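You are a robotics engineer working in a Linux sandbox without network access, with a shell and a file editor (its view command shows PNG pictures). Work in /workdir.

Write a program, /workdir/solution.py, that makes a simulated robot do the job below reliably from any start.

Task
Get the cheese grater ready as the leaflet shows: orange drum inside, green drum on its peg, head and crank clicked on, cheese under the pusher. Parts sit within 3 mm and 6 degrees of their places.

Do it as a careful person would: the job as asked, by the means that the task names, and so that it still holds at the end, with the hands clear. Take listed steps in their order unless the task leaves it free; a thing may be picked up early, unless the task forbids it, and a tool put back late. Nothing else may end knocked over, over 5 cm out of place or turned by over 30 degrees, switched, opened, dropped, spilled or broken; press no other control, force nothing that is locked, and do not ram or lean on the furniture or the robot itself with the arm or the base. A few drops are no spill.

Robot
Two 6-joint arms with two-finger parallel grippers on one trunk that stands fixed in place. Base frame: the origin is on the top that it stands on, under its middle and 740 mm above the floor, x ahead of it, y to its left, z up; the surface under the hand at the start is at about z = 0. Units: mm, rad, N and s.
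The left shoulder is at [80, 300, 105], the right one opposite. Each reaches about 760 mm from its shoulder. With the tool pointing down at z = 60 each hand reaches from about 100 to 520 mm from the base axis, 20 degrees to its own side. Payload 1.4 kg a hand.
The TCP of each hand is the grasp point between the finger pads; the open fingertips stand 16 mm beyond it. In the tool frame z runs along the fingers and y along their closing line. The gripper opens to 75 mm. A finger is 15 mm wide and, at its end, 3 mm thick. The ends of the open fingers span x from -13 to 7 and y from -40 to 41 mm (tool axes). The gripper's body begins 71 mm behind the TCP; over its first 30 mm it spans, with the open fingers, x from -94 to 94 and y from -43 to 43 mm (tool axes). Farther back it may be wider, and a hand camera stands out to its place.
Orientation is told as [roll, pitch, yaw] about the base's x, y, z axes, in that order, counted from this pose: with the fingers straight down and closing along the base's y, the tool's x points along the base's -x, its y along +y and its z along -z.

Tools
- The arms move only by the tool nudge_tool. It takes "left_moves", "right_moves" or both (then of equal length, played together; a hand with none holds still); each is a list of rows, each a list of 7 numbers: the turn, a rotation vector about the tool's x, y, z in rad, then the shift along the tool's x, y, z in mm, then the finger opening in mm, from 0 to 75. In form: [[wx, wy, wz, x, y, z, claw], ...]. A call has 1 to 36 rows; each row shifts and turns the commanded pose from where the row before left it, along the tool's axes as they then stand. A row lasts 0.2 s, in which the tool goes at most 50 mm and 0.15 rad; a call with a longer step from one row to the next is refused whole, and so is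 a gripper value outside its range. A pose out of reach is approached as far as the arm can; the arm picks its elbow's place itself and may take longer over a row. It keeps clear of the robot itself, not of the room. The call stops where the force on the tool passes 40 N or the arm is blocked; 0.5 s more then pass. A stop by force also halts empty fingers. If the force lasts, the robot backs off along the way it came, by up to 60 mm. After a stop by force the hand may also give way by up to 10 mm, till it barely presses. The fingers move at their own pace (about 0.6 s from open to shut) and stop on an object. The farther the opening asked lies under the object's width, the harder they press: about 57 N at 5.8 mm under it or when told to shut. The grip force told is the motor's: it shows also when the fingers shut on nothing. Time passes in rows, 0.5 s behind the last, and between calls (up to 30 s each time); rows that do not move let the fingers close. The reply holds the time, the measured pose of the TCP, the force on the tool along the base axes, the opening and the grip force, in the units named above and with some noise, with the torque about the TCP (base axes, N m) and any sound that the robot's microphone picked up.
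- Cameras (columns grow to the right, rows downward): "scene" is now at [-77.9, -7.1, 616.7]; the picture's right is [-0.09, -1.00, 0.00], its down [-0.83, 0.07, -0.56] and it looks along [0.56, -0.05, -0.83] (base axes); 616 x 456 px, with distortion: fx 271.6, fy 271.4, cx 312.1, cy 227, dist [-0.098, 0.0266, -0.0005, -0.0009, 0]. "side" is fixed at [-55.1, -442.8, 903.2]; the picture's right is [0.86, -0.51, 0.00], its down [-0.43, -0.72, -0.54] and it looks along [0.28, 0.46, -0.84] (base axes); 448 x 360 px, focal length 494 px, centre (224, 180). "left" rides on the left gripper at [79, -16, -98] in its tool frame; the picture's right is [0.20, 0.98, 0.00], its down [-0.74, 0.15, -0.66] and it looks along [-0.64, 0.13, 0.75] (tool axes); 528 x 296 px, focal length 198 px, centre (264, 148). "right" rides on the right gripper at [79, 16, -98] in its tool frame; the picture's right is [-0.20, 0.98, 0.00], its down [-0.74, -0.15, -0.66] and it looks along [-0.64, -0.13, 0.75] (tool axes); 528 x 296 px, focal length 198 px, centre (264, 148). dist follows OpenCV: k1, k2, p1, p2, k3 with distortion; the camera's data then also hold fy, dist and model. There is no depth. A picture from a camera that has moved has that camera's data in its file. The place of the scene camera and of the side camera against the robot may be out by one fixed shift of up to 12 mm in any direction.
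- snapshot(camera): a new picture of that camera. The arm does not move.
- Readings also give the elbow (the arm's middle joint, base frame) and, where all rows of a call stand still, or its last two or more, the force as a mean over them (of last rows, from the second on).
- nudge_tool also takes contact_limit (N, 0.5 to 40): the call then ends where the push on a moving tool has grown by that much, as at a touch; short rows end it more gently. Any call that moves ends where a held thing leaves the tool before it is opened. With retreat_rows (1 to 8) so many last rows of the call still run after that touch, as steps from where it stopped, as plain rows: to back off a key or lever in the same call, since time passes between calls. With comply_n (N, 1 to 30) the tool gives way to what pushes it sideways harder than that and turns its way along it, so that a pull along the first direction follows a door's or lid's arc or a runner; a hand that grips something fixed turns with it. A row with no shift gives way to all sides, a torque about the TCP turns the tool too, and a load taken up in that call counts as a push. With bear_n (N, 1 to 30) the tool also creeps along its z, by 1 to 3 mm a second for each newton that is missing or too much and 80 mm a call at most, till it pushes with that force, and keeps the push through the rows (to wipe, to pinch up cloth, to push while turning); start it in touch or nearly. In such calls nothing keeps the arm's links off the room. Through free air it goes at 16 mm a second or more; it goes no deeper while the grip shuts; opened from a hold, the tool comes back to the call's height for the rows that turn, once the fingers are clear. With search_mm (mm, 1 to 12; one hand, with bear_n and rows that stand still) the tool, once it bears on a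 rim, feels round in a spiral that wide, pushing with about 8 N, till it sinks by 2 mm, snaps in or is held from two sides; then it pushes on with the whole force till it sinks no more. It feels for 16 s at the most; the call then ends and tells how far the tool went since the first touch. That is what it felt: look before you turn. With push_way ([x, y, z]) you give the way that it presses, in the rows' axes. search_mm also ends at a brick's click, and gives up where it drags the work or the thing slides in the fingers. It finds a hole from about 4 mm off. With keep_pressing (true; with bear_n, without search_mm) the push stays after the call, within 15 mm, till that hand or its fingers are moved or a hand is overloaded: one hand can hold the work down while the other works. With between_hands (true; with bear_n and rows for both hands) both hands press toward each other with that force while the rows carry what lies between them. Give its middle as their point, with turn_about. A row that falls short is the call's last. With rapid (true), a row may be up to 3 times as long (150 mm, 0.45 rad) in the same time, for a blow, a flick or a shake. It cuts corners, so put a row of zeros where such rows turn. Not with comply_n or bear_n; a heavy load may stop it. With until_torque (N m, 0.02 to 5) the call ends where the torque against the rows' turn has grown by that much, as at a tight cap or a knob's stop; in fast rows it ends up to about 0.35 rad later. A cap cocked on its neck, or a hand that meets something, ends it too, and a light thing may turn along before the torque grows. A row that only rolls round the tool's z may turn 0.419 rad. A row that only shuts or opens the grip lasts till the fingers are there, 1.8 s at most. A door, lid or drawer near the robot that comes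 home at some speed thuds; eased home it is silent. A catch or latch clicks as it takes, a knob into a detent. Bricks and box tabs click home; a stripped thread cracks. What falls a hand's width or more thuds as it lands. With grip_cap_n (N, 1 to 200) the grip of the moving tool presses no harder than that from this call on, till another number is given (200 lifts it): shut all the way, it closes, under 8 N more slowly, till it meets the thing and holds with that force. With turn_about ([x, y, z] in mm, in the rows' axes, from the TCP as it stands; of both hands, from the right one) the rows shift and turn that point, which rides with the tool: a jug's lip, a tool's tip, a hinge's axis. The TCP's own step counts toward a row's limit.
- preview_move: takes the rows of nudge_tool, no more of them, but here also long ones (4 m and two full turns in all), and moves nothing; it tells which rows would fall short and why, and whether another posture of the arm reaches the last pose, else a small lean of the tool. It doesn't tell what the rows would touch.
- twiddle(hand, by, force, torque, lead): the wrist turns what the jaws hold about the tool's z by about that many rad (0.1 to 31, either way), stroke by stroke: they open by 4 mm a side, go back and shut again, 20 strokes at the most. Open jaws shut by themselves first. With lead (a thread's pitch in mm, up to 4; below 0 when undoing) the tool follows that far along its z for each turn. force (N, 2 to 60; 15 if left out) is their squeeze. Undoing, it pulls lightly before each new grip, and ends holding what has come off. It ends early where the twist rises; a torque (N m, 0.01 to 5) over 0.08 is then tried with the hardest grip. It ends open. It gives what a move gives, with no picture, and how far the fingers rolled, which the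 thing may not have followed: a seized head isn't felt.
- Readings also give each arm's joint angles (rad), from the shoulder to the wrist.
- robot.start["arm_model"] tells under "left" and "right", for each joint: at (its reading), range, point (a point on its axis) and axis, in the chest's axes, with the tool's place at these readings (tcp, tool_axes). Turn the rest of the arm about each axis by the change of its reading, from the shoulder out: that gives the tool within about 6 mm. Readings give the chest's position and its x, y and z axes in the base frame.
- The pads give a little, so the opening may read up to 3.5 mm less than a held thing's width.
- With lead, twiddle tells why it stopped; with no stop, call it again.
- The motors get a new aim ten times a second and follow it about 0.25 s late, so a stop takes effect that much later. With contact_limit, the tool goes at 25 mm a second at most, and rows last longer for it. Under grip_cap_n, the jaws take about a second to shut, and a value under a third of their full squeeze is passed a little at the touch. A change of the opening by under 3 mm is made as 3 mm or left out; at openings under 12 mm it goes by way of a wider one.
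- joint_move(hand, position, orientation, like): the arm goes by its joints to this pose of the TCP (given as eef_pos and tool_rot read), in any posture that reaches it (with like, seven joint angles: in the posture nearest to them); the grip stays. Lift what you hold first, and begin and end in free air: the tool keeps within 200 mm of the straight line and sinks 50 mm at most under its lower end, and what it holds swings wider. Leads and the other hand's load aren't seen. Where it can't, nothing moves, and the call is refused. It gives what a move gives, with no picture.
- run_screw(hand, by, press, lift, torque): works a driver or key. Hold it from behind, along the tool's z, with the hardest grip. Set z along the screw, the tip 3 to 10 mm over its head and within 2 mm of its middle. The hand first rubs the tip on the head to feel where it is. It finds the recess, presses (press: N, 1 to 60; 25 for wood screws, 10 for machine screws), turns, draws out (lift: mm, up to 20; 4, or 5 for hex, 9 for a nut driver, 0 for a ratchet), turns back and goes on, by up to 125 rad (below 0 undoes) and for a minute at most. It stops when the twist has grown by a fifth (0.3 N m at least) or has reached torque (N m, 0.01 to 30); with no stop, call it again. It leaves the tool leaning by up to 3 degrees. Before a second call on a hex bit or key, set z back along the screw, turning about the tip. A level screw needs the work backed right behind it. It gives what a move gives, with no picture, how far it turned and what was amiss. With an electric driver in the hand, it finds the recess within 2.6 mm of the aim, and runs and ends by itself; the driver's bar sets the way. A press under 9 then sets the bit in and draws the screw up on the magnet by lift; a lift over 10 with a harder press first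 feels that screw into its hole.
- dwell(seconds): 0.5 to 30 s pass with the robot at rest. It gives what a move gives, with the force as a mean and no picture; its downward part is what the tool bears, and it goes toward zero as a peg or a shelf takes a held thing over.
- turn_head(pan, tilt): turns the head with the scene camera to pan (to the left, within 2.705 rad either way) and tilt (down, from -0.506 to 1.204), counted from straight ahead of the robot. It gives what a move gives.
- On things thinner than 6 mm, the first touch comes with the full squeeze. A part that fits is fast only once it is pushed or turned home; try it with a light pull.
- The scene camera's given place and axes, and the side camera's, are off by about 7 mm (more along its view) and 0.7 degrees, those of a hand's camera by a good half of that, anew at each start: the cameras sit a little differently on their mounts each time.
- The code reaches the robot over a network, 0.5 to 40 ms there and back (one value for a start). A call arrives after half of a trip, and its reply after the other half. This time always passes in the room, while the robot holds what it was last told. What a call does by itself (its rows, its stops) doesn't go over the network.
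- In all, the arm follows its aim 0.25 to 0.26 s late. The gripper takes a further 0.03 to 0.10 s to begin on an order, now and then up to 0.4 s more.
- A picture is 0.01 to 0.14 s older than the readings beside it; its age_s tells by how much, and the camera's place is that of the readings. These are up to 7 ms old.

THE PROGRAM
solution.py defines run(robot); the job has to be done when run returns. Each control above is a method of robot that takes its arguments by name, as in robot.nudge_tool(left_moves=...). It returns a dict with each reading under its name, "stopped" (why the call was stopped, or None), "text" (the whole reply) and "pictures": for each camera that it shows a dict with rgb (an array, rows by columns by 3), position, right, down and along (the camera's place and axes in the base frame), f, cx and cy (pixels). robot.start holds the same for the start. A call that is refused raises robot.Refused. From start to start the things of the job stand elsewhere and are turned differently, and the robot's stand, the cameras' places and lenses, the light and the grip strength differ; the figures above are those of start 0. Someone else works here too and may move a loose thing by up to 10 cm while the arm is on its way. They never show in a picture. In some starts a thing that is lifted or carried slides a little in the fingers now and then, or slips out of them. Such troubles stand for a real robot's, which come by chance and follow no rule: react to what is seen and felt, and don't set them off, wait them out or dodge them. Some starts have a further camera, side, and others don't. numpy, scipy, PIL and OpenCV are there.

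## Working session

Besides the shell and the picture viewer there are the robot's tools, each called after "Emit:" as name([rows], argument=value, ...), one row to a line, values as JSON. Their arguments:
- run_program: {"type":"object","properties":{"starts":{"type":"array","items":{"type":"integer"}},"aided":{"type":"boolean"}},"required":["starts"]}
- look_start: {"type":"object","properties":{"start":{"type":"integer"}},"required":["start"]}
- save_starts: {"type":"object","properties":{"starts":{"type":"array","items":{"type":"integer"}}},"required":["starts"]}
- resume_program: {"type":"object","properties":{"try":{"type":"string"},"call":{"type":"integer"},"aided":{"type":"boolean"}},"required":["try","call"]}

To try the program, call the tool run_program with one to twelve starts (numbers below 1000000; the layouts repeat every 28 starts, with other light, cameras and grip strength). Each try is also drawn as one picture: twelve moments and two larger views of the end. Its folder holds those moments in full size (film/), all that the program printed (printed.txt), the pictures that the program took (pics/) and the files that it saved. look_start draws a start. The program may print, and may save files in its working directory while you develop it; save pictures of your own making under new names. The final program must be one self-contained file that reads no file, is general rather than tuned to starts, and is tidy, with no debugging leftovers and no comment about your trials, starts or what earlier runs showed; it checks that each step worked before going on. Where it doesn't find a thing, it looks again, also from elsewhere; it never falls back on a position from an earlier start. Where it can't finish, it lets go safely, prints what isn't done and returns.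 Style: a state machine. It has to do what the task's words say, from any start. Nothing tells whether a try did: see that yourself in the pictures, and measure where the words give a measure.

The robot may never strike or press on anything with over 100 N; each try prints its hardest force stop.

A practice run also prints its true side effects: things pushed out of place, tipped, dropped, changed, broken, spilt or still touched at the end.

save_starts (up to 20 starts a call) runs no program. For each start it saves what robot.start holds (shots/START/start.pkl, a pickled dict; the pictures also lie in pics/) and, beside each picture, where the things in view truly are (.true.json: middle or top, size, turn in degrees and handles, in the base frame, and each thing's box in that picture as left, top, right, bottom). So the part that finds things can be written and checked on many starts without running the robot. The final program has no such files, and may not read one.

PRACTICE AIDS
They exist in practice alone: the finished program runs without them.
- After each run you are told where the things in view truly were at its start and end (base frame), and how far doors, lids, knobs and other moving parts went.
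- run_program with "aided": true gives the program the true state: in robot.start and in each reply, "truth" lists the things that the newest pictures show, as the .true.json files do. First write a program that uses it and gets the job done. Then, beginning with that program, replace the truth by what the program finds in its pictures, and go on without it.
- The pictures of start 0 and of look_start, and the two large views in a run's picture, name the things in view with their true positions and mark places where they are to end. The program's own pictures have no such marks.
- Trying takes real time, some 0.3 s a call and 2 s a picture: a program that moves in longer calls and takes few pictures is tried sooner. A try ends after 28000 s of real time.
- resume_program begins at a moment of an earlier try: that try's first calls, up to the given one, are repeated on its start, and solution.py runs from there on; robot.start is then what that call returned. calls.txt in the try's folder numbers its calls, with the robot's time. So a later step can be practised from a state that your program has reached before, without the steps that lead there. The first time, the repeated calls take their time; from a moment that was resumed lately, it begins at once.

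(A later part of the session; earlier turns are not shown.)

```bash
cd /workdir; cat p/65_plans*
```

```text
# ---------------------------------------------------------------- choosing hands, grips and resting places

STAND_OFF, LIFT, REGRASP_COST = 60.0, 45.0, 3.0
BACK = shift(0, 0, -STAND_OFF)

# One pick and place: the part's poses at both ends are the twins that go with the grip.
Move = namedtuple("Move", "name hand grip source target seated cost")


def shortfall(value, least, ample):
    """0 from ample upward, rising to 1 at the least that will do, and endless below that."""
    return np.where(value < least, np.inf, np.clip((ample - value) / (ample - least), 0, 1) ** 2)


def place_of(world, name):
    return world.pose(SEATS[name].host) @ SEATS[name].pose


def final_place(name, site):
    """A part's pose in the finished grater, with the stand at a site."""
    return site if name == "stand" else final_place(SEATS[name].host, site) @ SEATS[name].pose


def lone_space(world, hand):
    """The space of an arm while the other one is parked."""
    return Space(world, hand, PARKED * MIRROR[OTHER[hand]])


def way_out(name, T):
    """The direction in which a part at pose T leaves its seat."""
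    return (T @ inv(SEATS[name].pose))[:3, :3] @ SEATS[name].out


def grip_costs(space, name, poses, seated=False, push=0.0, thorough=True):
    """For each pose of a part and each grip, the cost of taking or leaving it there, and the twin that is best for that."""
    shape, seat = SHAPES[name], SEATS[name]
    tools = poses[:, None, None] @ shape.twins[:, None] @ np.array([grip.pose for grip in shape.grips])
    costs = np.full(tools.shape[:3], np.inf)
    out = way_out(name, poses[0]) if seated else Z
    tools = shift(out * seat.short * seated) @ tools
    index = np.nonzero((tools[..., 2, 2] < 0.2) & (joint_room(space.joints(tools)) > 0.04))
    tools, openings = tools[index], np.array([grip.opening for grip in shape.grips])[index[2]]
    travel = seat.depth + seat.lead - seat.short if seated else LIFT
    raised = np.stack([shift(out * travel / 2) @ tools, shift(out * travel) @ tools])
    q = np.vstack([space.joints(tools[None]), space.joints_leaning(np.stack([tools @ shift(0, 0, -STAND_OFF / 3), tools @ BACK])),
                   space.joints(raised) if seated else space.joints_leaning(raised)])
    cost = 3.5 * shortfall(joint_room(q).min(0), 0.025, 0.25) + 2 * shortfall(q[..., 2].min(0), 0, 1.0)
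    cost += np.array([grip.cost for grip in shape.grips])[index[2]] + 0.15 * abs(q[0, :, 5])
    balls = hand_balls(space.hand, openings)
    cost += shortfall((apply(tools, balls[..., :3])[..., 2] - balls[..., 3]).min(1), 0, 1)
    fit = np.flatnonzero(cost < np.inf)
    if thorough and len(fit):
        space = space.but(**{name: shift(out * seat.short * seated) @ poses[0]})
        close, widths = ("board", name, seated and seat.host), np.array([grip.width for grip in shape.grips])[index[2]]
        room = np.min([space.but(**{name: None}).clearance(q[0, fit], widths[fit], SHAPES),
                       *[space.clearance(each[fit], openings[fit], close) for each in q]], axis=0)
        cost[fit] += 8 * shortfall(room, 0, 28) + 20 * shortfall(room, 0, 6)
        for k in fit if push > 10 else ():
            tip = apply(poses[0], seat.tip)
            give = joint_torques(space.hand, q[0, k], -out * push, tip) / STIFFNESS
            cost[k] += 3 * shortfall(joint_room(q[0, k] + give), 0.02, 0.2) + 2 * norm(give)
            cost[k] += shortfall(-norm(cross(tools[k, :3, 3] - tip, out)), -25, -10)
    costs[index] = cost
    return costs.min(1), costs.argmin(1)


def footprint(name, T):
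    """Discs (x, y, 0, radius) that cover the outline of a thing as seen from above."""
    corners = cv2.convexHull(np.float32(apply(T, SHAPES[name].solid.vertices)[:, :2]))[:, 0]
    outline = np.vstack([np.linspace(a, b, int(norm(b - a) / 15) + 2) for a, b in zip(corners, np.roll(corners, 1, axis=0))])
    middle = (corners.min(0) + corners.max(0)) / 2
    return np.vstack([np.c_[outline, np.zeros((len(outline), 2))], (*middle, 0, norm(outline - middle).min())])


def resting_places(space, name, track):
    """Poses in which a part could be put down, on the roomiest flat spots that the arms reach well.

    They are clear of the stand's track and of the room that the hands need at its end.
    """
    shape, board = SHAPES[name], space.things["board"]
    keep_clear = [np.c_[apply(T, rectangle(110, 90, 0)), np.full(4, 62)] for T in track[::2]]
    keep_clear += [np.c_[apply(T, ball_row((-150, -35, 0), (130, -35, 0), 4)), np.full(4, 60)] for T in track[-1:]]
    spots = grid(np.arange(170, 531, 15), np.arange(-570, 481, 15), [0])
    edge = Prism.beyond(*(abs(apply(inv(board), spots)) - SHAPES["board"].mesh.half).T[:2])
    spots[:, 2] = BOARD_TOP * (edge < 0)
    others = space.but(**{name: None, "board": None})
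    taken = np.vstack([footprint(other, T) for other, T in others.things.items()] + [TRUNK_BALLS, *keep_clear]) * (1, 1, 0, 1)
    room = np.minimum(ball_gaps(spots * (1, 1, 0), taken), (space.walls - 50 - spots[:, :2]).min(1))
    reach, places = np.array([norm(spots - base[:3, 3]) for base in BASE.values()]), []
    for rest in shape.rests:
        points = apply(rest, shape.mesh.vertices)
        radius, foot = norm(points[:, :2]).max(), norm(points[points[:, 2] < BOARD_TOP + 3, :2]).max()
        costs = shortfall(room - radius, 12, 100) + shortfall(abs(edge) - foot, 6, 50) / 5 + abs(reach - 370).min(0) / 300
        costs += shortfall(-edge, -170, -90)
        turns = list(distinct(shape, all_round(12) @ rest, 5, 0.01))
        for k in range(10):
            best = (costs + (k % 2) * reach.max(0) / 200).argmin()
            if costs[best] < np.inf:
                places += [shift(spots[best]) @ T for T in turns]
                costs[norm(spots - spots[best]) < 70] = np.inf
    return np.array(places).reshape(-1, 4, 4)


def standing_out(world, name):
    """How far a part's leading point is aside of its way into the seat, and how far it still has to go."""
    place = place_of(world, name)
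    offset, out = apply(SHAPES[name].twin_near(world.pose(name), place) - place, SEATS[name].tip), way_out(name, place)
    return offset - out * (offset @ out), offset @ out


def in_seat(world, name, margin=0.0):
    """Whether a part sticks in its seat, all the way or not, or stands within a margin before it."""
    if not world.local.keys() >= {name, SEATS[name].host}:
        return False
    (aside, out), angle = standing_out(world, name), SHAPES[name].mismatch(world.pose(name), place_of(world, name))[1]
    return norm(aside) < 9 + margin and abs(out) < SEATS[name].depth + 3 * margin and angle < 0.25


def plan_move(world, name, shunned, track=()):
    """The first move of the cheapest chain that brings a part to its seat or, given the stand's track, out of the way."""
    shape, spaces, aside = SHAPES[name], [lone_space(world, hand) for hand in HANDS], len(track) > 0
    seat = final_place(name, track[-1]) if aside else place_of(world, name)
    poses = np.vstack([[shape.twin_near(world.pose(name), seat), seat], resting_places(spaces[0], name, track)])

    def rate(rows, **how):
        rated = [grip_costs(space, name, poses[rows], **how) for space in spaces]
        costs[rows], twins[rows] = (np.hstack(both) for both in zip(*rated))

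    costs, twins = np.full((len(poses), 2 * len(shape.grips)), np.inf), np.zeros((len(poses), 2 * len(shape.grips)), int)
    rate([0], seated=in_seat(world, name))
    rate([1], seated=True, push=SEATS[name].push, thorough=not aside)
    for hand, grip in shunned:
        alike = [norm(to_step(inv(grip.pose) @ each.pose) / spread(0.3, 15)) < 1 for each in shape.grips]
        costs[0].reshape(2, -1)[HANDS.index(hand), alike] += 3
    if aside or (costs[0] + costs[1]).min() > costs[0].min() + costs[1].min() + REGRASP_COST:
        for rows in np.array_split(np.arange(2, len(poses)), 10):
            rate(rows, thorough=False)
    goals, rated = np.where(np.arange(len(poses)) == 1, 0, np.inf), {0, 1}
    if aside:
        goals = np.r_[np.inf, np.inf, np.minimum((costs[2:] + costs[1]).min(1), 2 * REGRASP_COST)]
    while True:
        chain, total = cheapest_chain(costs, goals)
        if total == np.inf:
            raise NoWay(f"no way to grip and place the {name}")
        fresh = {row for _, row in chain} - rated
        if not fresh:
            break
        for row in fresh:
            rate([row])
        rated |= fresh
    column, row = chain[0]
    hand, grip = divmod(column, len(shape.grips))
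    ends = [poses[end] @ shape.twins[twins[end, column]] for end in (0, row)]
    return Move(name, HANDS[hand], shape.grips[grip], *ends, row == 1, total)


def cheapest_chain(costs, goals):
    """Grips (columns) and poses (rows) that lead from the first row to a goal in at most three moves, and their cost."""
    layers = [goals]
    for _ in range(2):
        onward = (costs + (costs + layers[-1][:, None]).min(0)).min(1) + REGRASP_COST
        layers.append(np.minimum(goals, np.r_[np.inf, np.inf, onward[2:]]))
    chain, totals, row = [], [], 0
    for remaining in layers[::-1]:
        options = costs[row] + costs + remaining[:, None]
        row, column = np.unravel_index(options.argmin(), options.shape)
        chain.append((column, row))
        totals.append(options.min())
        if goals[row] == remaining[row]:
            return chain, totals[0]


def hemmed_in(world, todo, site):
    """The parts that will be hard to grip once the grater has grown, at a site, up to their step."""
    spaces, built = [lone_space(world, hand) for hand in HANDS], {"stand": site}
    for name in todo:
        now, later = (min(grip_costs(space.but(**things), name, world.pose(name)[None])[0].min() for space in spaces)
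                      for things in ({}, built))
        if later > now + REGRASP_COST and not in_seat(world, name):
            yield name
        built[name] = final_place(name, site)


def plan_or_make_room(world, name, shunned, track=()):
    """A move for a part or, where there is none, one that takes a loose neighbour away from it."""
    try:
        return plan_move(world, name, shunned[name], track)
    except NoWay:
        gaps = {other: SHAPES[name].distance(world.pose(name), part_balls(other, world.pose(other))[:, :3]).min()
                for other in SEATS if other != name and not in_seat(world, other)}
        for other in sorted((other for other in gaps if gaps[other] < 120), key=gaps.get):
            with suppress(NoWay):
                return plan_move(world, other, shunned[other], [world.pose(name), *(track if len(track) else [world.pose("stand")])])
        raise


def plan_brace(world, name, hand):
    """A grip by which a hand can hold a seated part against a push."""
    shape, seat = SHAPES[name], place_of(world, name)
    (costs,), (twins,) = grip_costs(lone_space(world, hand), name, seat[None], seated=True, push=SEATS["crank"].push)
    if costs.min() == np.inf:
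        raise NoWay(f"no way to hold the {name}")
    return Move(name, hand, shape.grips[costs.argmin()], *[seat @ shape.twins[twins[costs.argmin()]]] * 2, True, costs.min())


def plan_view(world, hand, point, along, busy):
    """Joint angles from which a free hand sees a point from the side, across the directions `along`, or None.

    `busy` lists the postures that the other arm will take meanwhile.
    """
    space, rng, n = Space(world, hand), np.random.default_rng(0), 6000
    for q in busy:
        space.avoid_other(world, q)
    cameras = np.tile(SAME, (n, 1, 1))
    cameras[:, :3, :3] = Rotation.random(n, rng).as_matrix()
    cameras = shift(point) @ cameras @ shift(-rng.uniform((-0.25, -0.35, 1), (0.25, 0, 1), (n, 3)) * rng.uniform(150, 320, (n, 1)))
    q = space.joints(cameras @ inv(CAMERA[hand]))
    q, rays = q[joint_room(q) > 0.1], cameras[joint_room(q) > 0.1, :3, 3] - point
    sight = point + unit(rays)[:, None] * np.linspace(65, norm(rays), 10).T[..., None]
    blocked = np.minimum(space.gaps(sight, 0), ball_gaps(sight, space.balls)).min(1)
    costs = (norm(rays) / 200 + 1.5 * ((unit(rays) @ np.transpose(along)) ** 2).sum(1) + shortfall(blocked, 0, 30)
             + shortfall(space.clearance(q, OPEN), 22, 45) + shortfall(q[:, 2], 0.5, 1.0))
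    return q[costs.argmin()] if np.isfinite(costs).any() else None


# ---------------------------------------------------------------- where the stand should be

StandPlan = namedtuple("StandPlan", "move track blockers")
BEST_SITE, SITE_LEEWAY = np.array([310, 0, -103 * DEG]), np.array([80, 65, 12 * DEG])
STAND_LIFT, TRACK_POSES = 30.0, 19


def site_cost(world, T):
    """How ill a pose of the stand suits the arms, which work on the head from both ends. It must be level on the board."""
    corners = apply(inv(world.pose("board")) @ T, rectangle(190, 170, 0))
    if (abs(corners[:, :2]) > SHAPES["board"].mesh.half[:2]).any() or abs(corners[:, 2] - BOARD_TOP).max() > 7:
        return np.inf
    return norm((np.r_[T[:2, 3], heading(T)] - BEST_SITE) / SITE_LEEWAY) ** 2


def stand_tracks(world):
    """Ways over the table from where the stand is to sites that suit, each with the cost of its site."""
    now, t = world.pose("stand"), np.linspace(0, 1, TRACK_POSES)
    for x, y, yaw in BEST_SITE + SITE_LEEWAY * grid(np.linspace(-1, 0.8, 10), np.linspace(-1.2, 0.8, 6), (-0.7, 0, 0.7)):
        site = shift(x, y, BOARD_TOP) @ turn("z", yaw)
        cost = max(site_cost(world, shift(slip, 0, 0) @ site) for slip in (-12, 12))
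        for early, late in ((0, 1), (0.5, 1), (0, 0.5)) if cost < 2.2 else ():
            turned, moved = np.interp(t, (early, late), (0, 1)), np.interp(t, (1 - late, 1 - early), (0, 1))
            places = np.c_[now[:2, 3] + np.outer(moved, site[:2, 3] - now[:2, 3]), np.full(len(t), BOARD_TOP)]
            yield cost, shift(places) @ turn("z", heading(now) + turned * wrap(yaw - heading(now)))


def carrying_costs(space, start, track, most):
    """For each grip, the cost of carrying the stand along a track. Those that cost too much anyway are not checked."""
    holds = SHAPES["stand"].grips
    poses = np.array([grip.pose for grip in holds])[:, None]
    ends = np.array([start, track[-1]]) @ poses
    q = np.hstack([space.joints(ends), space.joints(shift(0, 0, STAND_LIFT) @ track @ poses), space.joints_leaning(ends @ BACK)])
    costs = [grip.cost for grip in holds] + 3.5 * shortfall(joint_room(q).min(1), 0.025, 0.25)
    for k in np.argsort(costs):
        costs[k] += 4 * shortfall(space.clearance(q[k], OPEN).min(), 4, 28) if costs[k] < most else np.inf
        most = min(most, costs[k])
    return costs


def plan_stand(world):
    """How to carry the stand to a good site, or else half of the way, and which parts have to make way first."""
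    shape, options = SHAPES["stand"], []
    loose = sorted((name for name in SEATS if not in_seat(world, name)), key=lambda name: -SHAPES[name].mesh.radius)
    outlines = {name: footprint(name, world.pose(name)) for name in loose}
    outlines["fixed"] = np.vstack([TRUNK_BALLS[TRUNK_BALLS[:, 2] < 100], footprint("leaflet", world.pose("leaflet"))])
    for cost, track in stand_tracks(world):
        gaps = {name: np.array([shape.prisms[0].distance(T, balls[:, :3] * (1, 1, 0) + 20 * Z) - balls[:, 3] for T in track]).min(1)
                for name, balls in outlines.items()}
        blockers = [name for name, gap in gaps.items() if gap.min() < min(14, gap[0] - 1) or gap[-1] < 25]
        if "fixed" not in blockers:
            cramped = sum(shortfall(gap[1:].min(), -50, 60) for name, gap in gaps.items() if name not in blockers)
            options.append((cost + cramped + 2 * len(blockers), len(options), track, blockers))
    for length in (TRACK_POSES, TRACK_POSES // 2):
        best, least = None, np.inf
        for cost, _, track, blockers in sorted(options)[:12]:
            for hand in HANDS if site_cost(world, track[length - 1]) < np.inf else ():
                space = lone_space(world, hand).but(stand=None, **dict.fromkeys(blockers))
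                costs = cost + carrying_costs(space, world.pose("stand"), track[:length], least - cost)
                if costs.min() < least:
                    least, grip = costs.min(), shape.grips[costs.argmin()]
                    move = Move("stand", hand, grip, world.pose("stand"), track[length - 1], False, least)
                    best = StandPlan(move, track[:length], blockers)
        if best:
            return best
    raise NoWay("no way to move the stand")
```

```bash
cd /workdir; cat p/70_skills* p/80_job* p/90_run*
```

```text
# ---------------------------------------------------------------- looking and moving


class Observer(Body):
    """The robot with its picture of the world."""

    def __init__(self, robot):
        super().__init__(robot)
        self.world, self.doubted, self.locked = World(self.fixed_cameras), set(), set()
        self.world.follow(self.postures())

    def send(self, rows, **options):
        try:
            super().send(rows, **options)
        finally:
            self.world.follow(self.postures())
            held = {name for name in self.world.local if self.world.parent[name] in HANDS}
            if "snap" in self.heard or "click" in self.heard:
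                self.locked |= held
            elif "pop" in self.heard:
                self.locked -= held

    def misses(self, name, score, least):
        """Whether too few of a part's edges were found. One that sits in another part may be hidden by it."""
        return score.share < least and (score.count > 40 or self.world.parent[name] not in SHAPES)

    def look(self, cameras, watched=()):
        """Brings the world up to date. The watched parts have to be seen where they are thought to be."""
        for again in (False, True):
            pictures = self.pictures(self.gains if again else cameras)
            self.world.follow(self.postures())
            for name in watched:
                if again and self.world.parent[name] in HANDS:
                    locate_in_hand(self.world, pictures, name)
                elif name in LOOKALIKES and not self.world.parent[name]:
                    tell_from_lookalike(self.world, pictures, name)
            scores = self.world.update(pictures, watched)
            self.doubted -= {name for name, score in scores.items() if score.share > FAIR_FIT}
            self.doubted |= {name for name in scores.keys() & SEATS if scores[name].count > 40 and scores[name].share < 0.2}
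            lost = [name for name in watched if self.misses(name, scores[name], POOR_FIT)]
            if not lost:
                return
        self.doubted.update(lost)
        raise Trouble(f"the {lost[0]} is not where it was")

    def trim(self, hand):
        """After a move through free air: allows for what the joints fell short by."""
        arm = self.arms[hand]
        arm.trim = np.clip(arm.trim + 0.6 * (arm.goal - arm.q), -0.06, 0.06)

    def travel(self, hand, q, floor=0.0):
        arm, space = self.arms[hand], Space(self.world, hand)
        space.floor = max(space.floor, floor)
        corners = [arm.q, *space.route(arm.q, q, max(arm.width, arm.claw))]
        arm.trim = np.zeros(6)
        self.play({hand: np.vstack([paced(hand, leg, 0.8 if len(space.load) else 1) for leg in zip(corners, corners[1:])])})
        self.trim(hand)

    def joints(self, hand, tools):
        q = Space(self.world, hand).joints_leaning(tools)
        if joint_room(q).min() < -0.03:
            raise Trouble(f"a pose is out of the {hand} arm's reach")
        return np.clip(q, JOINT_LOW + 0.015, JOINT_HIGH - 0.015)

    def glide(self, hand, tool, speed=0.35, touch=False):
        """Takes the tool to a pose in a straight line."""
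        arm, now = self.arms[hand], self.world.pose(hand)
        step = to_step(inv(now) @ tool)
        corners = self.joints(hand, np.array([now @ from_step(step * share) for share in np.linspace(0, 1, 6)]))
        self.play({hand: paced(hand, corners, speed)})
        if not touch:
            self.trim(hand)

    def draw(self, hand, offset, speed):
        """Shifts the tool by an offset, or by as much of it as is free and within reach."""
        space, tools = Space(self.world, hand), shift(np.outer(np.linspace(0, 1, 13), offset)) @ self.world.pose(hand)
        q = space.joints_leaning(tools)
        room = space.clearance(q, self.arms[hand].width)
        free = (joint_room(q) > -0.02) & (room > min(0, room[0]) - 3)
        self.glide(hand, tools[np.cumprod(free[1:]).sum()], speed)

    def park(self, hand):
        if not is_parked(hand, self.arms[hand].q):
            self.travel(hand, PARKED * MIRROR[hand])

    def overview(self, variant):
        """Pictures of the whole table from all cameras; each variant looks from other places."""
        pictures, rng = [], np.random.default_rng(variant)
        for hand in HANDS:
            self.park(hand)
        for hand in HANDS:
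            for k, q in enumerate(OVERVIEWS * MIRROR[hand]):
                q = np.clip(q + rng.normal(size=6) * 40 * min(variant, 1) / JOINT_LEVERS, JOINT_LOW + 0.1, JOINT_HIGH - 0.1)
                if Space(self.world, hand).clearance(q[None], OPEN)[0] > 14:
                    self.arms[hand].claw = 14 if 0 < k < len(OVERVIEWS) - 1 else OPEN
                    with suppress(NoWay):
                        self.travel(hand, q, TALLEST_PART)
                        pictures += self.pictures([hand])
            self.park(hand)
        return pictures + self.pictures(self.fixed_cameras)

    def refresh(self, pictures):
        """Checks all things against an overview and searches it for those that have moved or are missing."""
        world = self.world
        scores = world.update(pictures, list(world.local.keys() - SCENERY))
        for name in SHAPES:
            if name in world.local.keys() - self.locked - {"leaflet"}:
                if self.misses(name, scores[name], POOR_FIT if world.parent[name] else FAIR_FIT):
                    world.forget(name)
        for name in SHAPES:
            if name not in world.local and not world.parent.get(name) and locate(world, pictures, name):
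                world.accept(world.fit(pictures, world.family(name), first=0.3)[0])
                if name in SEATS and in_seat(world, name):
                    world.attach(name, SEATS[name].host)
        self.doubted = set()


# ---------------------------------------------------------------- handling the parts

LONG_STRIDE, SHORT_STRIDE = 13, 3


class Worker(Observer):
    def tool_for(self, move, T):
        """The tool's pose that puts the held part at T, with the hand turned about as planned."""
        held = inv(self.world.pose(move.hand)) @ self.world.pose(move.name)
        return SHAPES[move.name].twin_near(T, move.target @ move.grip.pose @ held) @ inv(held)

    def grip(self, move):
        """Brings the open fingers round a part by eye and shuts them."""
        name, hand, arm, shape = move.name, move.hand, self.arms[move.hand], SHAPES[move.name]

        def aim():
            if np.any(np.array(shape.mismatch(self.world.pose(name), move.source)) > (15, 0.2)):
                raise Trouble(f"the {name} has moved")
            return shape.twin_near(self.world.pose(name), move.source) @ move.grip.pose

        arm.claw = move.grip.opening
        self.travel(hand, self.joints(hand, aim() @ BACK))
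        for back, leeway in ((BACK, (6, 3, 10)), (SAME, (2, 1.2, 2))):
            for attempt in range(4):
                if attempt or back is BACK:
                    self.look([hand], [name])
                if (abs(inv(aim() @ back) @ self.world.pose(hand))[:3, 3] < leeway).all():
                    break
                self.glide(hand, aim() @ back)
        if (abs(inv(aim()) @ self.world.pose(hand))[:3, 3] > (6, 4, 6)).any():
            raise Trouble(f"the fingers do not get round the {name}")
        self.set_claw(hand, 0, shape.squeeze)
        self.world.loosen(name, spread(1.5 * DEG, 1))
        if abs(arm.width - move.grip.width) > min(5, 0.7 * move.grip.width):
            raise Trouble(f"the fingers missed the {name}")
        self.world.attach(name, hand)

    def carries(self, move):
        return self.world.carrier(move.name) == move.hand and self.arms[move.hand].width > 0.4 * move.grip.width

    def lift(self, move):
        """Takes up the gripped part's weight and raises it, or draws it out of its seat."""
        name, hand, arm = move.name, move.hand, self.arms[move.hand]
        up = Z * max(0, LIFT + move.source[2, 3] - SHAPES[name].twin_near(self.world.pose(name), move.source)[2, 3])
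        if name in SEATS and in_seat(self.world, name, 15):
            up = way_out(name, place_of(self.world, name)) * (SEATS[name].depth + SEATS[name].lead - standing_out(self.world, name)[1])
        arm.force, arm.force_at = Z * SHAPES[name].weight, apply(self.world.local[name], SHAPES[name].mesh.centre)
        self.draw(hand, up, 0.25)
        self.world.loosen(name, spread(DEG, 0.5) * max(1, SHAPES[name].weight / 2))

    def put_down(self, move):
        """Lowers the held part, which hangs over its target, till it stands there."""
        for height, speed in ((10, 0.35), (-2.5, 0.12)):
            with suppress(Trouble):
                self.look([move.hand], [move.name])
            self.glide(move.hand, self.tool_for(move, shift(0, 0, height) @ move.target), speed, touch=height < 0)

    def sink(self, hand):
        """Lowers the hand till its load meets what lies below."""
        space, drops = Space(self.world, hand), np.arange(0, 400, 2)
        touching = space.gaps(apply(shift(np.outer(drops, -Z)) @ self.world.pose(hand), space.load[:, :3]), 0).min(1) < 0
        self.draw(hand, -Z * drops[touching.argmax()], 0.15)

    def relax(self, hands):
        """Takes the push off the hands and lets them rest where they are."""
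        for hand in hands:
            self.arms[hand].force = Z * sum(SHAPES[name].weight for name in self.world.local if self.world.carrier(name) == hand)
        self.play({hand: [self.arms[hand].q] for hand in hands})

    def let_go(self, move):
        self.world.attach(move.name, SEATS[move.name].host if move.seated and in_seat(self.world, move.name) else None)
        self.relax([move.hand])
        for opening in (min(move.grip.width + 4, move.grip.opening), move.grip.opening):
            self.set_claw(move.hand, opening)
        self.world.loosen(move.name, spread(2 * DEG, 1.5))
        self.draw(move.hand, -STAND_OFF * self.world.pose(move.hand)[:3, 2], 0.4)

    def carry_stand(self, move, track):
        """Carries the stand low along a track, holding it level, and sets it down at its end."""
        self.glide(move.hand, self.tool_for(move, shift(0, 0, STAND_LIFT) @ track[0]), 0.25)
        self.look([move.hand], ["stand"])
        tools = [self.tool_for(move, shift(0, 0, STAND_LIFT) @ T) for T in track]
        self.play({move.hand: paced(move.hand, self.joints(move.hand, np.array([self.world.pose(move.hand), *tools])), 0.7)})
        self.trim(move.hand)
        self.put_down(move)

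    def tool_at_seat(self, move, distance):
        place = place_of(self.world, move.name)
        return self.tool_for(move, shift(way_out(move.name, place) * distance) @ place)

    def approach_seat(self, move, watch):
        """Brings the held part before its seat and, if it is to watch, the other hand's camera beside it."""
        seat, hand, other = SEATS[move.name], move.hand, OTHER[move.hand]
        self.travel(hand, self.joints(hand, self.tool_at_seat(move, seat.depth + seat.lead)))
        self.world.shake(move.name, CREEP, 1)
        if watch:
            place, end = place_of(self.world, move.name), self.tool_at_seat(move, seat.short)
            out = way_out(move.name, place)
            mouth = apply(place, seat.tip) + out * (seat.depth + 15)
            own = unit(mouth - (end @ CAMERA[hand])[:3, 3])
            busy = Space(self.world, hand).joints(np.array([end, end @ BACK]))
            view = plan_view(self.world, other, mouth, [out, own - out * (own @ out)], busy)
            if view is not None:
                self.arms[other].claw = OPEN
                with suppress(NoWay):
                    self.travel(other, view)

    def line_up(self, move):
        """Brings the held part just before the mouth of its seat, by eye."""
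        seat = SEATS[move.name]
        for gap in (12, 9, 7, 6, 6):
            self.glide(move.hand, self.tool_at_seat(move, seat.depth + gap), 0.2)
            self.look(HANDS, [move.name, seat.host])
            aside, out = standing_out(self.world, move.name)
            if norm(aside) < seat.slack and out < seat.depth + 11:
                break

    def push(self, move, force, brace):
        """Sets the force with which the held part is pushed toward its seat, and with which a bracing hand pushes back."""
        T, shape, tip = self.world.pose(move.name), SHAPES[move.name], SEATS[move.name].tip
        out = way_out(move.name, place_of(self.world, move.name))
        point = apply(T, tip) + out * (out @ T[:3, :3] @ (shape.mesh.centre - tip))
        forces = {move.hand: Z * shape.weight - out * force, **({brace.hand: out * (force + 1)} if brace else {})}
        for hand, value in forces.items():
            self.arms[hand].force, self.arms[hand].force_at = value, apply(inv(self.world.pose(hand)), point)

    def wiggle(self, move, tool, radius):
        """Circles the held part across its way in, and twists it a little, about a pose of the tool."""
        tip, out = apply(self.world.pose(move.name), SEATS[move.name].tip), way_out(move.name, place_of(self.world, move.name))
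        t = np.linspace(0, 1, 34)
        steps = np.c_[np.outer(np.sin(17 * t) * 0.7 * DEG, out), apply(aligning(Z, out) @ turn("z", 24 * t), X)]
        steps *= np.interp(t, (0, 0.85, 1), (0, radius, 0))[:, None]
        self.play({move.hand: self.joints(move.hand, np.array([about(tip, from_step(step)) @ tool for step in steps]))})

    def feed(self, move, brace=None):
        """Slides the lined-up part in step by step. Where it sticks, it is wiggled and pushed harder.

        Tells whether it has got home or, if it is to slide home by its own weight, well into its seat.
        """
        name, seat = move.name, SEATS[move.name]
        out, stride, force, stalls = standing_out(self.world, name)[1], LONG_STRIDE, 0, 0
        while stalls < 3:
            entered = out < seat.depth - 4
            goal = max(out - stride, min(out - 1, -2) if seat.push else seat.short)
            tool = self.tool_at_seat(move, goal)
            self.push(move, force, brace)
            with suppress(Stopped):
                self.glide(move.hand, tool, 0.12, touch=True)
                if stride == SHORT_STRIDE and name not in self.locked:
                    self.wiggle(move, tool, 1.5 if entered else 3 + stalls)
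            if not self.carries(move):
                raise Trouble(f"the {name} has slipped out of the fingers")
            self.world.shake(name, CREEP, force / 10)
            self.look(HANDS, [name, seat.host])
            before, (aside, out) = out, standing_out(self.world, name)
            if name in self.locked if name in CLICK_ON else out < seat.short + 1.2 and (seat.push or norm(aside) < 1.2):
                return True
            if norm(aside) > 4.2 * seat.slack:
                return False
            stride = LONG_STRIDE if out < goal + 2 and not force else SHORT_STRIDE
            if stride == LONG_STRIDE and not seat.push:
                self.trim(move.hand)
            if out > before - 1.2:
                most = seat.push if entered else min(seat.push, 4)
                force, stalls = min(most, 1.4 * force + 2.5), stalls + (force >= most)
        given_way = standing_out(self.world, brace.name)[1] if brace else 0
        return out + given_way < (seat.near - 0.5 if seat.push else seat.depth - 7)

    def insert(self, move, brace):
        self.look(HANDS, [move.name, SEATS[move.name].host])
        for _ in range(5):
            if brace and standing_out(self.world, brace.name)[1] > 1.5:
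                self.feed(brace)
                self.relax([brace.hand])
            self.line_up(move)
            home = self.feed(move, brace)
            self.relax([each.hand for each in (move, brace) if each])
            if home:
                return
        raise Trouble(f"the {move.name} does not go home")


# ---------------------------------------------------------------- the job

MOST_TROUBLES, MOST_MOVES = 14, 45


class Job:
    """The state machine: each state does its work and returns the next state."""

    def __init__(self, robot):
        self.worker = Worker(robot)
        self.move = self.brace = self.track = None
        self.placed, self.shunned = set(), {name: [] for name in SHAPES}
        self.troubles = self.moves = self.searches = 0

    @property
    def world(self):
        return self.worker.world

    def run(self):
        state = self.rise
        while state:
            try:
                state = state()
            except Trouble as trouble:
                self.troubles += 1
                print(f"{state.__name__}: {trouble}")
                state = self.recover if self.troubles < MOST_TROUBLES + 3 else self.report

    def is_done(self, name):
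        """Whether a part has clicked on or is seen to sit in its place."""
        if name in self.worker.locked:
            return True
        if not in_seat(self.world, name) or name in CLICK_ON.keys() - self.placed:
            return False
        aside, out = standing_out(self.world, name)
        angle = SHAPES[name].mismatch(self.world.pose(name), place_of(self.world, name))[1]
        return out < SEATS[name].near and (name == "cheese" or norm(aside) < 4 and angle < 6 * DEG)

    def rise(self):
        """Lifts both hands straight up from between the things, leaning them outward to reach the height."""
        paths = {}
        for hand, arm in self.worker.arms.items():
            T = forward(hand, arm.q)
            axis = unit(cross(T[:3, 3] - BASE[hand][:3, 3], Z))
            tools = [shift(0, 0, z) @ about(T[:3, 3], from_step([*(axis * z / 400), 0, 0, 0])) @ T for z in range(0, 121, 30)]
            paths[hand] = paced(hand, inverse(hand, np.array(tools)))
        self.worker.play(paths)
        return self.survey

    def survey(self):
        pictures = self.worker.overview(self.searches)
        if "stand" in self.world.local:
            self.worker.refresh(pictures)
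        else:
            self.worker.world = find_everything(self.worker.fixed_cameras, pictures)
        missing = SHAPES.keys() - self.world.local.keys()
        self.searches = self.searches + 1 if missing else 0
        if missing:
            raise Trouble("not found: " + ", ".join(sorted(missing)))
        return self.choose

    def choose(self):
        """Decides on the next pick and place."""
        todo = [name for name in SEATS if not self.is_done(name)]
        self.move, self.moves = None, self.moves + 1
        if not todo or self.moves > MOST_MOVES:
            return self.finish
        if self.worker.doubted:
            return self.survey
        plan = StandPlan(None, [self.world.pose("stand")], [])
        if "head" in todo and site_cost(self.world, self.world.pose("stand")) > 3:
            plan = plan_stand(self.world)
        self.move, self.track = plan.move, plan.track
        in_the_way = plan.blockers or list(hemmed_in(self.world, todo, plan.track[-1]))
        if in_the_way:
            self.move = plan_or_make_room(self.world, in_the_way[0], self.shunned, plan.track)
        elif not plan.move:
            self.move = plan_or_make_room(self.world, todo[0], self.shunned)
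        return self.take

    def take(self):
        self.worker.park(OTHER[self.move.hand])
        self.worker.grip(self.move)
        self.worker.lift(self.move)
        self.worker.look([self.move.hand], [self.move.name])
        return self.fit if self.move.seated else self.set_aside

    def set_aside(self):
        worker, move = self.worker, self.move
        worker.park(OTHER[move.hand])
        if move.name == "stand":
            worker.carry_stand(move, self.track)
        else:
            worker.travel(move.hand, worker.joints(move.hand, worker.tool_for(move, shift(0, 0, LIFT) @ move.target)))
            worker.put_down(move)
        return self.release

    def fit(self):
        worker, move = self.worker, self.move
        if CLICK_ON.get(move.name):
            self.brace = plan_brace(self.world, CLICK_ON[move.name], OTHER[move.hand])
            worker.grip(self.brace)
        worker.approach_seat(move, watch=not self.brace)
        worker.insert(move, self.brace)
        self.placed.add(move.name)
        return self.release

    def release(self):
        worker, move = self.worker, self.move
        worker.let_go(move)
        self.move = None
        if self.brace:
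            worker.feed(self.brace)
            worker.let_go(self.brace)
            self.brace = None
        if move.seated:
            self.world.local[move.name] = shift(-SEATS[move.name].out * SEATS[move.name].short) @ self.world.local[move.name]
        if move.target is not move.source:
            self.shunned[move.name].clear()
        worker.look(HANDS, [move.name])
        return self.choose

    def recover(self):
        """Frees the hands after trouble. A part that is still held goes back to its old place, or else straight down."""
        worker, move, brace = self.worker, self.move, self.brace
        worker.relax(HANDS)
        if brace:
            self.brace = None
            worker.let_go(brace)
        if move:
            self.shunned[move.name].append((move.hand, move.grip))
            if worker.carries(move) and not (move.seated and self.is_done(move.name)):
                if move.name in SEATS and move.target is not move.source and move.source[2, 3] < 90:
                    self.move = move._replace(target=move.source, seated=False)
                    worker.lift(move)
                    return self.set_aside
                with suppress(Trouble):
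                    worker.sink(move.hand)
            self.move = None
            worker.let_go(move)
        return self.survey if self.troubles < MOST_TROUBLES else self.finish

    def finish(self):
        for hand in HANDS:
            self.worker.park(hand)
        return self.report

    def report(self):
        todo = [name for name in SEATS if not self.is_done(name)]
        print("Not done: " + ", ".join(todo) if todo else "The grater is ready.")


def run(robot):
    Job(robot).run()
```

```bash
cd /workdir/dev; cat build.sh; cat ed.py; cat rlib.py; cat t2.py; cat tr.sh ends.sh; ls
```

```text
#!/bin/bash
# build.sh [final]
cd /workdir; cat p/*.py > solution.py
[ "$1" = final ] || cat dev/rec.py dev/tail.py >> solution.py
python3 -m py_compile solution.py && wc -l solution.py
import glob,os
os.chdir('/workdir')
def sub(f,a,b):
    f=f if '/' in f else glob.glob(f'p/{f}*')[0]
    s=open(f).read(); assert a in s,(f,a); open(f,'w').write(s.replace(a,b))
def between(f,a,b,new):
    f=f if '/' in f else glob.glob(f'p/{f}*')[0]
    s=open(f).read(); i=s.index(a); j=s.index(b,i+1) if b else len(s); open(f,'w').write(s[:i]+new+s[j:])
"""replay of dev runs"""
from vlib import *
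class Run:
    def __init__(s,run,start):
        s.dir=f'/workdir/runs/{int(run):03d}_start{start}'
        s.log,s.snaps=pickle.load(open(s.dir+'/log.pkl','rb'))
        s.G={c:balancing_gains(cv2.imdecode(d['rgb'],1)) for c,d in s.log[0][2]['pictures'].items()}
    def pic(s,c,i,po):
        d=s.log[i][2]['pictures'][c]; p=Picture(c,{**d,'rgb':cv2.imdecode(d['rgb'],1)},s.G[c],{h:Posture(*v) for h,v in po.items()}); p.index=i; return p
    def at(s,i,tag='after'):
        t,k,w,P=[x for x in s.snaps if x[1]>=i and x[0].startswith(tag)][0]
        W=World([]); vars(W).update(pickle.loads(w)); W.postures={h:Posture(*v) for h,v in W.postures.items()}; s.watched=[n for n in t[7:].split(',') if n]
        return W,[s.pic(*p) for p in P]
    def truth(s,i):
        tr={}
        for _,_,r in s.log[:i+1]:
            for t in r.get('truth') or []:
                if t['name'] in TN: tr[TN[t['name']]]=t
        return tr
if __name__=='__main__':
    # rlib.py run start idx[:name[:radius[:x,y,z]]] ...
    R=Run(*sys.argv[1:3]); ims=[]
    for a in sys.argv[3:]:
        a=a.split(':'); w,P=R.at(int(a[0]))
        for p in P:
            if len(a)==1: ims.append(overlay(w,p,text=f'{p.index} {p.camera}')); continue
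            n=[n for n in SHAPES if n.startswith(a[1])][0]; rad=float(a[2]) if len(a)>2 else SHAPES[n].mesh.radius*1.2
            c=apply(inv(w.camera(p)[0])@w.pose(n),eval(a[3]) if len(a)>3 else SHAPES[n].mesh.centre); u=p.pixels(c); r=rad*p.f/c[2]
            if c[2]>10 and (u>0).all() and (u<p.size).all():
                ims.append(overlay(w,p,None,200/r,(*(u-r),*(u+r)),text=f'{p.index} {p.camera}'))
                if os.environ.get('RAW'): ims.append(overlay(w,p,['leaflet'],200/r,(*(u-r),*(u+r)),gain=float(os.environ['RAW']),text=' '))
    mont(ims,min(len(ims),3 if len(a)==1 else 4),'/workdir/dev/v.png')
from rlib import *
from multiprocessing import Pool
def one(d):
    run,start=d.split('/')[-1].split('_start'); r=Run(run,start); out=[]
    for n in LOOKALIKES:
      for t,i,_,_ in r.snaps:
        if t=='before '+n:
            W,P=r.at(i,'before'); T=W.pose(n)
            if W.parent[n]: continue
            t0=time.time(); a,b=(try_poses(deepcopy(W),P,n,[g])[0] for g in (T,T@LOOKALIKES[n])); out.append((round(b-max(a,.5),2),round(a,2),n,run,start,i,round(time.time()-t0,2)))
    return out
R=sum(Pool(2).map(one,sorted(glob.glob('/workdir/runs/02[567]_*'))),[])
print(len(R)); 
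for r in [r for r in sorted(R)[::-1] if r[2:5]!=("pusher","027","12")][:4]: print(*r)
#!/bin/bash
# tr.sh RUN START 'regex to begin at' nlines [width]
grep -m1 -A${4:-40} -E "$3" /workdir/runs/$(printf %03d $((10#$1)))_start$2/trace.txt | sed 's/ LOW.*//' | cut -c1-${5:-150}
#!/bin/bash
# ends.sh RUN : true end offsets, line-ups and pushes per start
for d in /workdir/runs/$(printf %03d $((10#$1)))_start*; do echo -n "${d##*start}: "; grep END $d/trace.txt | sed -E 's/  END (...)[a-z ]* aside.*ang ([0-9.]+) TRUE(\([^)]*\)).*/\1\3\2/' | cut -c1-30 | tr '\n' ' '; echo " lineups $(grep -c 'line up' $d/trace.txt)"; done
all0.png
all1.png
ard.py
armfit.py
ba.pkl
ba.py
build.sh
cmp.out
cmpv.sh
dr.py
e.py
e1.py
e2.py
e3.py
e4.py
e5.py
e6.py
e7.py
e8.py
ed.py
ends.sh
f2.out
fake.out
fake.py
fake2.py
feeds.py
find.sh
find2.py
fric.py
fw.py
grip.py
guard.py
layouts.py
lib.py
lying.pkl
mont.py
movers.py
ov0.py
p_023
p_026
p_027
p_028
plib.py
plot.py
prof
reach.py
rec.py
replay.py
rlib.py
shapes.py
sol_023.py
st.py
stands.py
survey_opt.py
t.out
t.pkl
t.py
t1.py
t10.py
t11.py
t2.py
t3.py
t4.py
t5.py
t6.py
t7.pkl
t7.py
t8.py
t9.py
t_find.py
tail.py
tail_guard.py
tail_survey.py
top.py
tr.sh
tune.py
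v.png
v1.png
v2.png
vlib.py
w0.pkl
w1.pkl
w12.pkl
w14.pkl
w16.pkl
w19.pkl
w2.pkl
w20.pkl
w24.pkl
w4.pkl
w7.pkl
w8.pkl
w9.pkl
why.py
```

```bash
cd /workdir/dev; cat rec.py; cat tail*.py | head -150; cat replay.py; du -sh ../runs; df -h /workdir | tail -1
```

```text
import pickle, time, traceback
class Recorder:
    """dev only: logs every call"""
    def __init__(s,robot): s.robot=robot; s.start=robot.start; s.Refused=robot.Refused; s.log=[('start',{},s.pack(robot.start))]; s.truth={t['name']:t for t in robot.start.get('truth') or []}; s.clock=0
    def pack(s,r):
        r=dict(r); r['pictures']={c:{**p,'rgb':cv2.imencode('.png',p['rgb'])[1]} for c,p in (r.get('pictures') or {}).items()}; return r
    def __getattr__(s,name):
        def call(**kw):
            r=getattr(s.robot,name)(**kw); s.log.append((name,kw,s.pack(r))); s.clock=r.get('clock',s.clock)
            for t in r.get('truth') or []: s.truth[t['name']]=t
            odd=[f'{k}: {r[k]}' for k in r if 'reach' in k or 'sound' in k or 'heard' in k]+[l for l in r['text'].split('\n') if 'click' in l or 'thud' in l]
            if r.get('stopped') or odd: print(f'  [{len(s.log)-1}] ROBOT',r.get('stopped'),odd)
            return r
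        return call


# ---- dev only
np.set_printoptions(precision=1,suppress=True,linewidth=200)
TN={'grater stand':'stand','catch cup':'cup','coarse drum':'orange drum','fine drum':'green drum','cheddar cube':'cheese','food pusher':'pusher','grater head':'head','grater crank':'crank','short beech board':'board','cheese grater leaflet':'leaflet'}
NT={v:k for k,v in TN.items()}
def fmt(v): return '('+' '.join(f'{x:.1f}' for x in np.ravel(v))+')'
MOST_TROUBLES=6
def run(robot):
    import builtins,sys
    global print
    F=open('trace.txt','w'); rec=Recorder(robot); snaps=[]; t0=time.process_time()
    def log(*a): builtins.print(*a,file=F,flush=True)
    def print(*a):
        log('!!',*a)
        if 'ROBOT' not in str(a[0]): builtins.print(*a)
    def versus(w,n):
        t=rec.truth.get(NT[n]); s=''
        if n not in w.local: return ' unknown'
        T=w.pose(n); c=apply(T,SHAPES[n].mesh.centre)
        if n in SEATS and SEATS[n].host in w.local:
            a,o=standing_out(w,n); ang=SHAPES[n].mismatch(T,place_of(w,n))[1]/DEG
            if norm(a)<25 and o<150:
                s+=f' aside{fmt(a)} out {o:.1f} ang {ang:.1f}'
                h=rec.truth.get(NT[SEATS[n].host])
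                if t and h:
                    H=shift(h['centre'])@turn('z',h['yaw']*DEG)@shift(-SHAPES[SEATS[n].host].mesh.centre)
                    s+=' TRUE'+fmt(t['centre']-apply(H@SEATS[n].pose,SHAPES[n].mesh.centre))
        if t:
            per={'board':180,'pusher':180,'cheese':90}.get(n,360)
            dy=0 if SHAPES[n].round else (heading(T)/DEG-t['yaw']+per/2)%per-per/2
            tilt=angle_between(T[:3,2],Z)/DEG if n!='cheese' else math.acos(min(1,abs(T[2,:3]).max()))/DEG
            s+=f' err{fmt(c-t["centre"])} dyaw {dy:.1f} tilt {tilt:.1f}/{t["tilt"]:.0f}'
        return s
    def snap(tag,pictures):
        snaps.append((tag,len(rec.log)-1,pickle.dumps({**vars(job.world),'postures':{h:tuple(p) for h,p in job.world.postures.items()}}),
                      [(p.camera,p.index,{h:tuple(v) for h,v in p.postures.items()}) for p in pictures]))
    pi=Picture.__init__
    def pinit(self,*a): pi(self,*a); self.index=len(rec.log)-1
    Picture.__init__=pinit
    up=World.update
    def update(self,pictures,watched):
        snap('before '+','.join(watched),pictures); sc=up(self,pictures,watched); snap('after',pictures)
        low=' '.join(f'{n}:{s.share:.2f}/{s.count:.0f}' for n,s in sc.items() if n not in watched and s.count>25 and s.share<.4)
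        for k,n in enumerate(watched): log(f'  [{len(rec.log)-1}] {n} {sc[n].share:.2f}/{sc[n].count:.0f}'+versus(self,n)+(' LOW '+low if low and not k else ''))
        return sc
    World.update=update
    fe=find_everything
    def fe2(f,p):
        job.worker.world=w=fe(f,p); snap('after',p)
        for n in SHAPES: log('  found',n,versus(w,n))
        log('  walls',w.walls)
        return w
    globals()['find_everything']=fe2
    def wrapm(cls,name,pre):
        f=getattr(cls,name)
        def g(self,*a,**k):
            pre(self,*a,**k); return f(self,*a,**k)
        g.__name__=name; setattr(cls,name,g)
    def state(name):
        def pre(self):
            m=self.move
            log(f'{name.upper()} [{len(rec.log)-1}] t={rec.clock:.0f} cpu={time.process_time()-t0:.0f}'+(f' {m.name} {m.hand} seated={m.seated} cost {m.cost:.1f} w{m.grip.width:.0f} at{fmt(m.grip.pose[:3,3])} z{fmt((m.source@m.grip.pose)[:3,2])}->{fmt((m.target@m.grip.pose)[:3,2])} {fmt(m.source[:3,3])}->{fmt(m.target[:3,3])}' if name=='take' else ''))
        wrapm(Job,name,pre)
    for n,f in list(vars(Job).items()):
        if callable(f) and f.__code__.co_argcount==1 and n not in ('run','todo'): state(n)
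    wrapm(Worker,'push',lambda s,m,f,b: log(f'    push {f:.1f}') if f else 0)
    wrapm(Worker,'line_up',lambda s,m: log('    line up'))
    sd=Body.send
    def send(self,rows,**o):
        try: sd(self,rows,**o)
        finally:
            r=rec.log[-1][2]
            for h in rows:
                if norm(self.arms[h].force_now)>2 and self.arms[h].force_now[2]<5: log('      ft',h,r.get(h+'_ft_force'),r.get(h+'_ft_torque'),'want',fmt(-self.arms[h].force_now))
    Body.send=send
    events=[]; depth=[0]
    def ev(name):
        f=getattr(World,name)
        def g(self,*a):
            if not depth[0] and name!='update' and snaps and self is job.world: events.append((len(snaps),name,({h:tuple(p) for h,p in a[0].items()},) if name=='follow' else a))
            depth[0]+=1
            try: return f(self,*a)
            finally: depth[0]-=1
        setattr(World,name,g)
    for n in ('follow','attach','loosen','shake','update','put','forget'): ev(n)
    trims=[]
    wrapm(Observer,'trim',lambda s,h: trims.append((len(rec.log)-1,h,sys._getframe(2).f_code.co_name,*[getattr(s.arms[h],k).copy() for k in ('goal','q','way','aim','trim')],s.arms[h].load(s.arms[h].q),own_weight_torques(h,s.arms[h].q))))
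    sc_=Body.set_claw
    def set_claw(self,hand,opening,*a,**k):
        sc_(self,hand,opening,*a,**k); log(f'  [{len(rec.log)-1}] claw {hand} {opening:.0f} -> {self.arms[hand].width} force {rec.log[-1][2].get(hand+"_finger_force")}')
    Body.set_claw=set_claw
    try:
        job=Job(rec); job.run()
    except Exception: log(traceback.format_exc()); print(traceback.format_exc()[-200:])
    finally:
        for n in SEATS: log('  END',n,versus(job.world,n))
        builtins.print(f'calls {len(rec.log)} clock {rec.clock:.0f} cpu {time.process_time()-t0:.0f}')
        pickle.dump((rec.log,snaps),open('log.pkl','wb')); pickle.dump(events,open('events.pkl','wb')); pickle.dump(trims,open('trims.pkl','wb'))


def run(robot):
    import pickle
    hand='right'; arm=Arm(hand,robot.start); T0=forward(hand,arm.q); rng=np.random.default_rng(1)
    q=rng.uniform(JOINT_LOW+.05,JOINT_HIGH-.05,(400000,6)); q[:,0]=rng.uniform(-1.9,1.9,len(q))
    T=forward(hand,q); wrist=link_frames(hand,q*(0,1,1,1,1,1))[4][:,0,3]-60
    ok=(T[:,2,3]>10)&(T[:,2,3]<330)&(T[:,2,2]<0.2)&(T[:,0,3]>60)&(wrist>45)&(norm(T[:,:2,3]-BASE[hand][:2,3])<400)
    q=q[ok][:20000]; c,r=robot_balls(hand,q,hand_balls(hand,OPEN))
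    upper,tool=len(ARM_BALLS[1]),sum(map(len,ARM_BALLS.values()))
    own=np.dstack([c[:,:upper+3],np.broadcast_to(r[:upper+3],(len(q),upper+3))])
    g=np.minimum((ball_gaps(c[:,tool:],own)-r[tool:]).min(1),(ball_gaps(c[:,upper-1:],TRUNK_BALLS)-r[upper-1:]).min(1))
    q=q[(g>0)&(g<85)&((c[...,2]-r).min(1)>0)][:500]; out=[]
    for each in q:
        T=forward(hand,each); u=np.array([math.cos(each[0]),math.sin(each[0]),0])
        mids=[shift(u*a+Z*b+X*c)@T for a,b,c in ((120,60,40),(80,80,40),(80,0,40),(40,60,0),(0,0,0))]
        mid=[m for m in mids if joint_room(inverse(hand,m))>0.02][0]; qm=inverse(hand,mid)
        way=[T0]+[forward(hand,arm.q+(qm-arm.q)*s) for s in (.33,.66,1)]+[T]
        rows=[[*map(float,to_step(inv(a)@b)),75.0] for a,b in zip(way,way[1:])]
        try: t=robot.preview_move(right_moves=rows)['text']
        except robot.Refused as e: t='REFUSED '+str(e)
        out.append((each,t))
    pickle.dump(out,open('guard.pkl','wb')); print(len(out)); print(out[0][1][:400])
SURVEY=np.array([(0.25, 0.27, 1.43, 1.45, -0.69, 1.54), (-1.12, -0.35, 1.42, 1.45, -0.22, 0.96),(-0.42, 0.28, 0.8, 1.08, -0.48, -1.9),(-1.16,-0.39,1.87,1.34,0.7,-1.73),(-0.12, -0.56, 2.07, 1.41, 0.54, -1.73), (0.04, -0.68, 1.81, 1.45, 0.27, -1.16), (-0.47, -0.65, 1.44, 1.45, 0.4, -1.26)])
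def Picture(c,d,po): return (c,{**d,'rgb':cv2.imencode('.png',d['rgb'])[1]},{h:tuple(p) for h,p in po.items()})
def run(robot):
    R=Recorder(robot); b=Body(R); pics=[]
    mir={h:np.array([s,1,1,1,s,s]) for h,s in SIDE.items()}
    try:
        paths={}
        for h,a in b.arms.items():
            T=forward(h,a.q); out=unit((T[:3,3]-BASE[h][:3,3])*[1,1,0])
            paths[h]=[a.q]+[inverse(h,shift(0,0,z)@about(T[:3,3],from_step([*np.cross(out,Z)*z/400,0,0,0]))@T) for z in (30,60,90,120)]
        for k,q in enumerate(SURVEY):
            P={h:paced(h,(paths[h] if k==0 else [b.arms[h].q])+[q*mir[h]]) for h in HANDS}
            b.play({h:[*p,p[-1]] for h,p in P.items()})
            pics+=[b.picture(h) for h in HANDS]
            if k==2: pics+=[b.picture(c) for c in b.fixed_cameras]
            for a in b.arms.values(): a.claw=14
        pics+=[b.picture(c) for c in b.fixed_cameras]
    finally: pickle.dump((pics,R.truth,robot.start['truth']),open('log.pkl','wb'))
"""replay.py RUN starts(comma|all) parts: rerun the filter over each seated move; error part-host at mouth | worst inside | after release; tilt errors part/host after release"""
from rlib import *
import re
if os.environ.get('MOD'): exec(open(os.environ['MOD']).read(),vars(sys.modules['plib']))
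run=sys.argv[1]; res={}; np.set_printoptions(precision=1)
for s in sys.argv[2].split(',') if sys.argv[2]!='all' else [d.split('start')[1] for d in sorted(glob.glob(f'/workdir/runs/{int(run):03d}_*'))]:
    R=Run(run,s); ev=pickle.load(open(R.dir+'/events.pkl','rb')); L=open(R.dir+'/trace.txt').read(); seen=set()
    for m in re.finditer(r'TAKE \[(\d+)\] t=\d+ cpu=\d+ ([a-z ]+?) (left|right) seated=True.*?\n(CHOOSE|RECOVER) \[(\d+)\]',L,re.S):
        a,n,b=int(m[1]),m[2],int(m[5])
        if m[4]=='RECOVER' or (sys.argv[3]!='all' and n[:3] not in sys.argv[3]) or n in seen: continue
        seen.add(n); ks=[k for k,x in enumerate(R.snaps) if a<x[1]<=b and x[0].startswith('before')]
        w,_=R.at(R.snaps[ks[0]][1],'before'); mouth=[]; inside=[0]; h=SEATS[n].host; i0=int(re.search(r'RELEASE \[(\d+)',m[0])[1])
        for k0,k in zip([None]+ks,ks):
            if k0 is not None:
                for j,name,args in ev:
                    if k0<j<=k: getattr(w,name)(*(({h:Posture(*v) for h,v in args[0].items()},) if name=='follow' else args))
            if k==ks[-1]: w.local[n]=shift(-SEATS[n].out*SEATS[n].short)@w.local[n]
            _,P=R.at(R.snaps[k][1],'before'); sc=w.update(P,R.watched); aside,o=standing_out(w,n)
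            t=R.truth(R.snaps[k][1]); C=lambda n:apply(w.pose(n),SHAPES[n].mesh.centre)
            e=C(n)-C(h)-(np.array(t[n]['centre'])-t[h]['centre']); u=way_out(n,place_of(w,n)); e-=u*(e@u)
            if len(R.watched)>1 and norm(aside)<12 and SEATS[n].depth-3<o<SEATS[n].depth+16: mouth.append(e)
            elif norm(aside)<12 and o<SEATS[n].depth and R.snaps[k][1]<=i0: inside.append(norm(e))
        te=lambda n:abs(angle_between(w.pose(n)[:3,2],Z)/DEG-t[n]['tilt'])*(n!='cheese')
        r=np.array([norm(np.mean(mouth,0)),max(inside),norm(e),te(n),te(h),norm(aside),SHAPES[n].mismatch(w.pose(n),place_of(w,n))[1]/DEG]); res.setdefault(n,[]).append(r)
        if not os.environ.get('Q'): print(s,n,m[3],r,flush=True)
for n,e in res.items(): e=np.array(e); print(f'{n:12s} mouth,inside,after,tilt,hosttilt,aside,ang: mean',e.mean(0),'max',e.max(0))
12G	../runs
/dev/vda        252G   14G   68G  17% /
```

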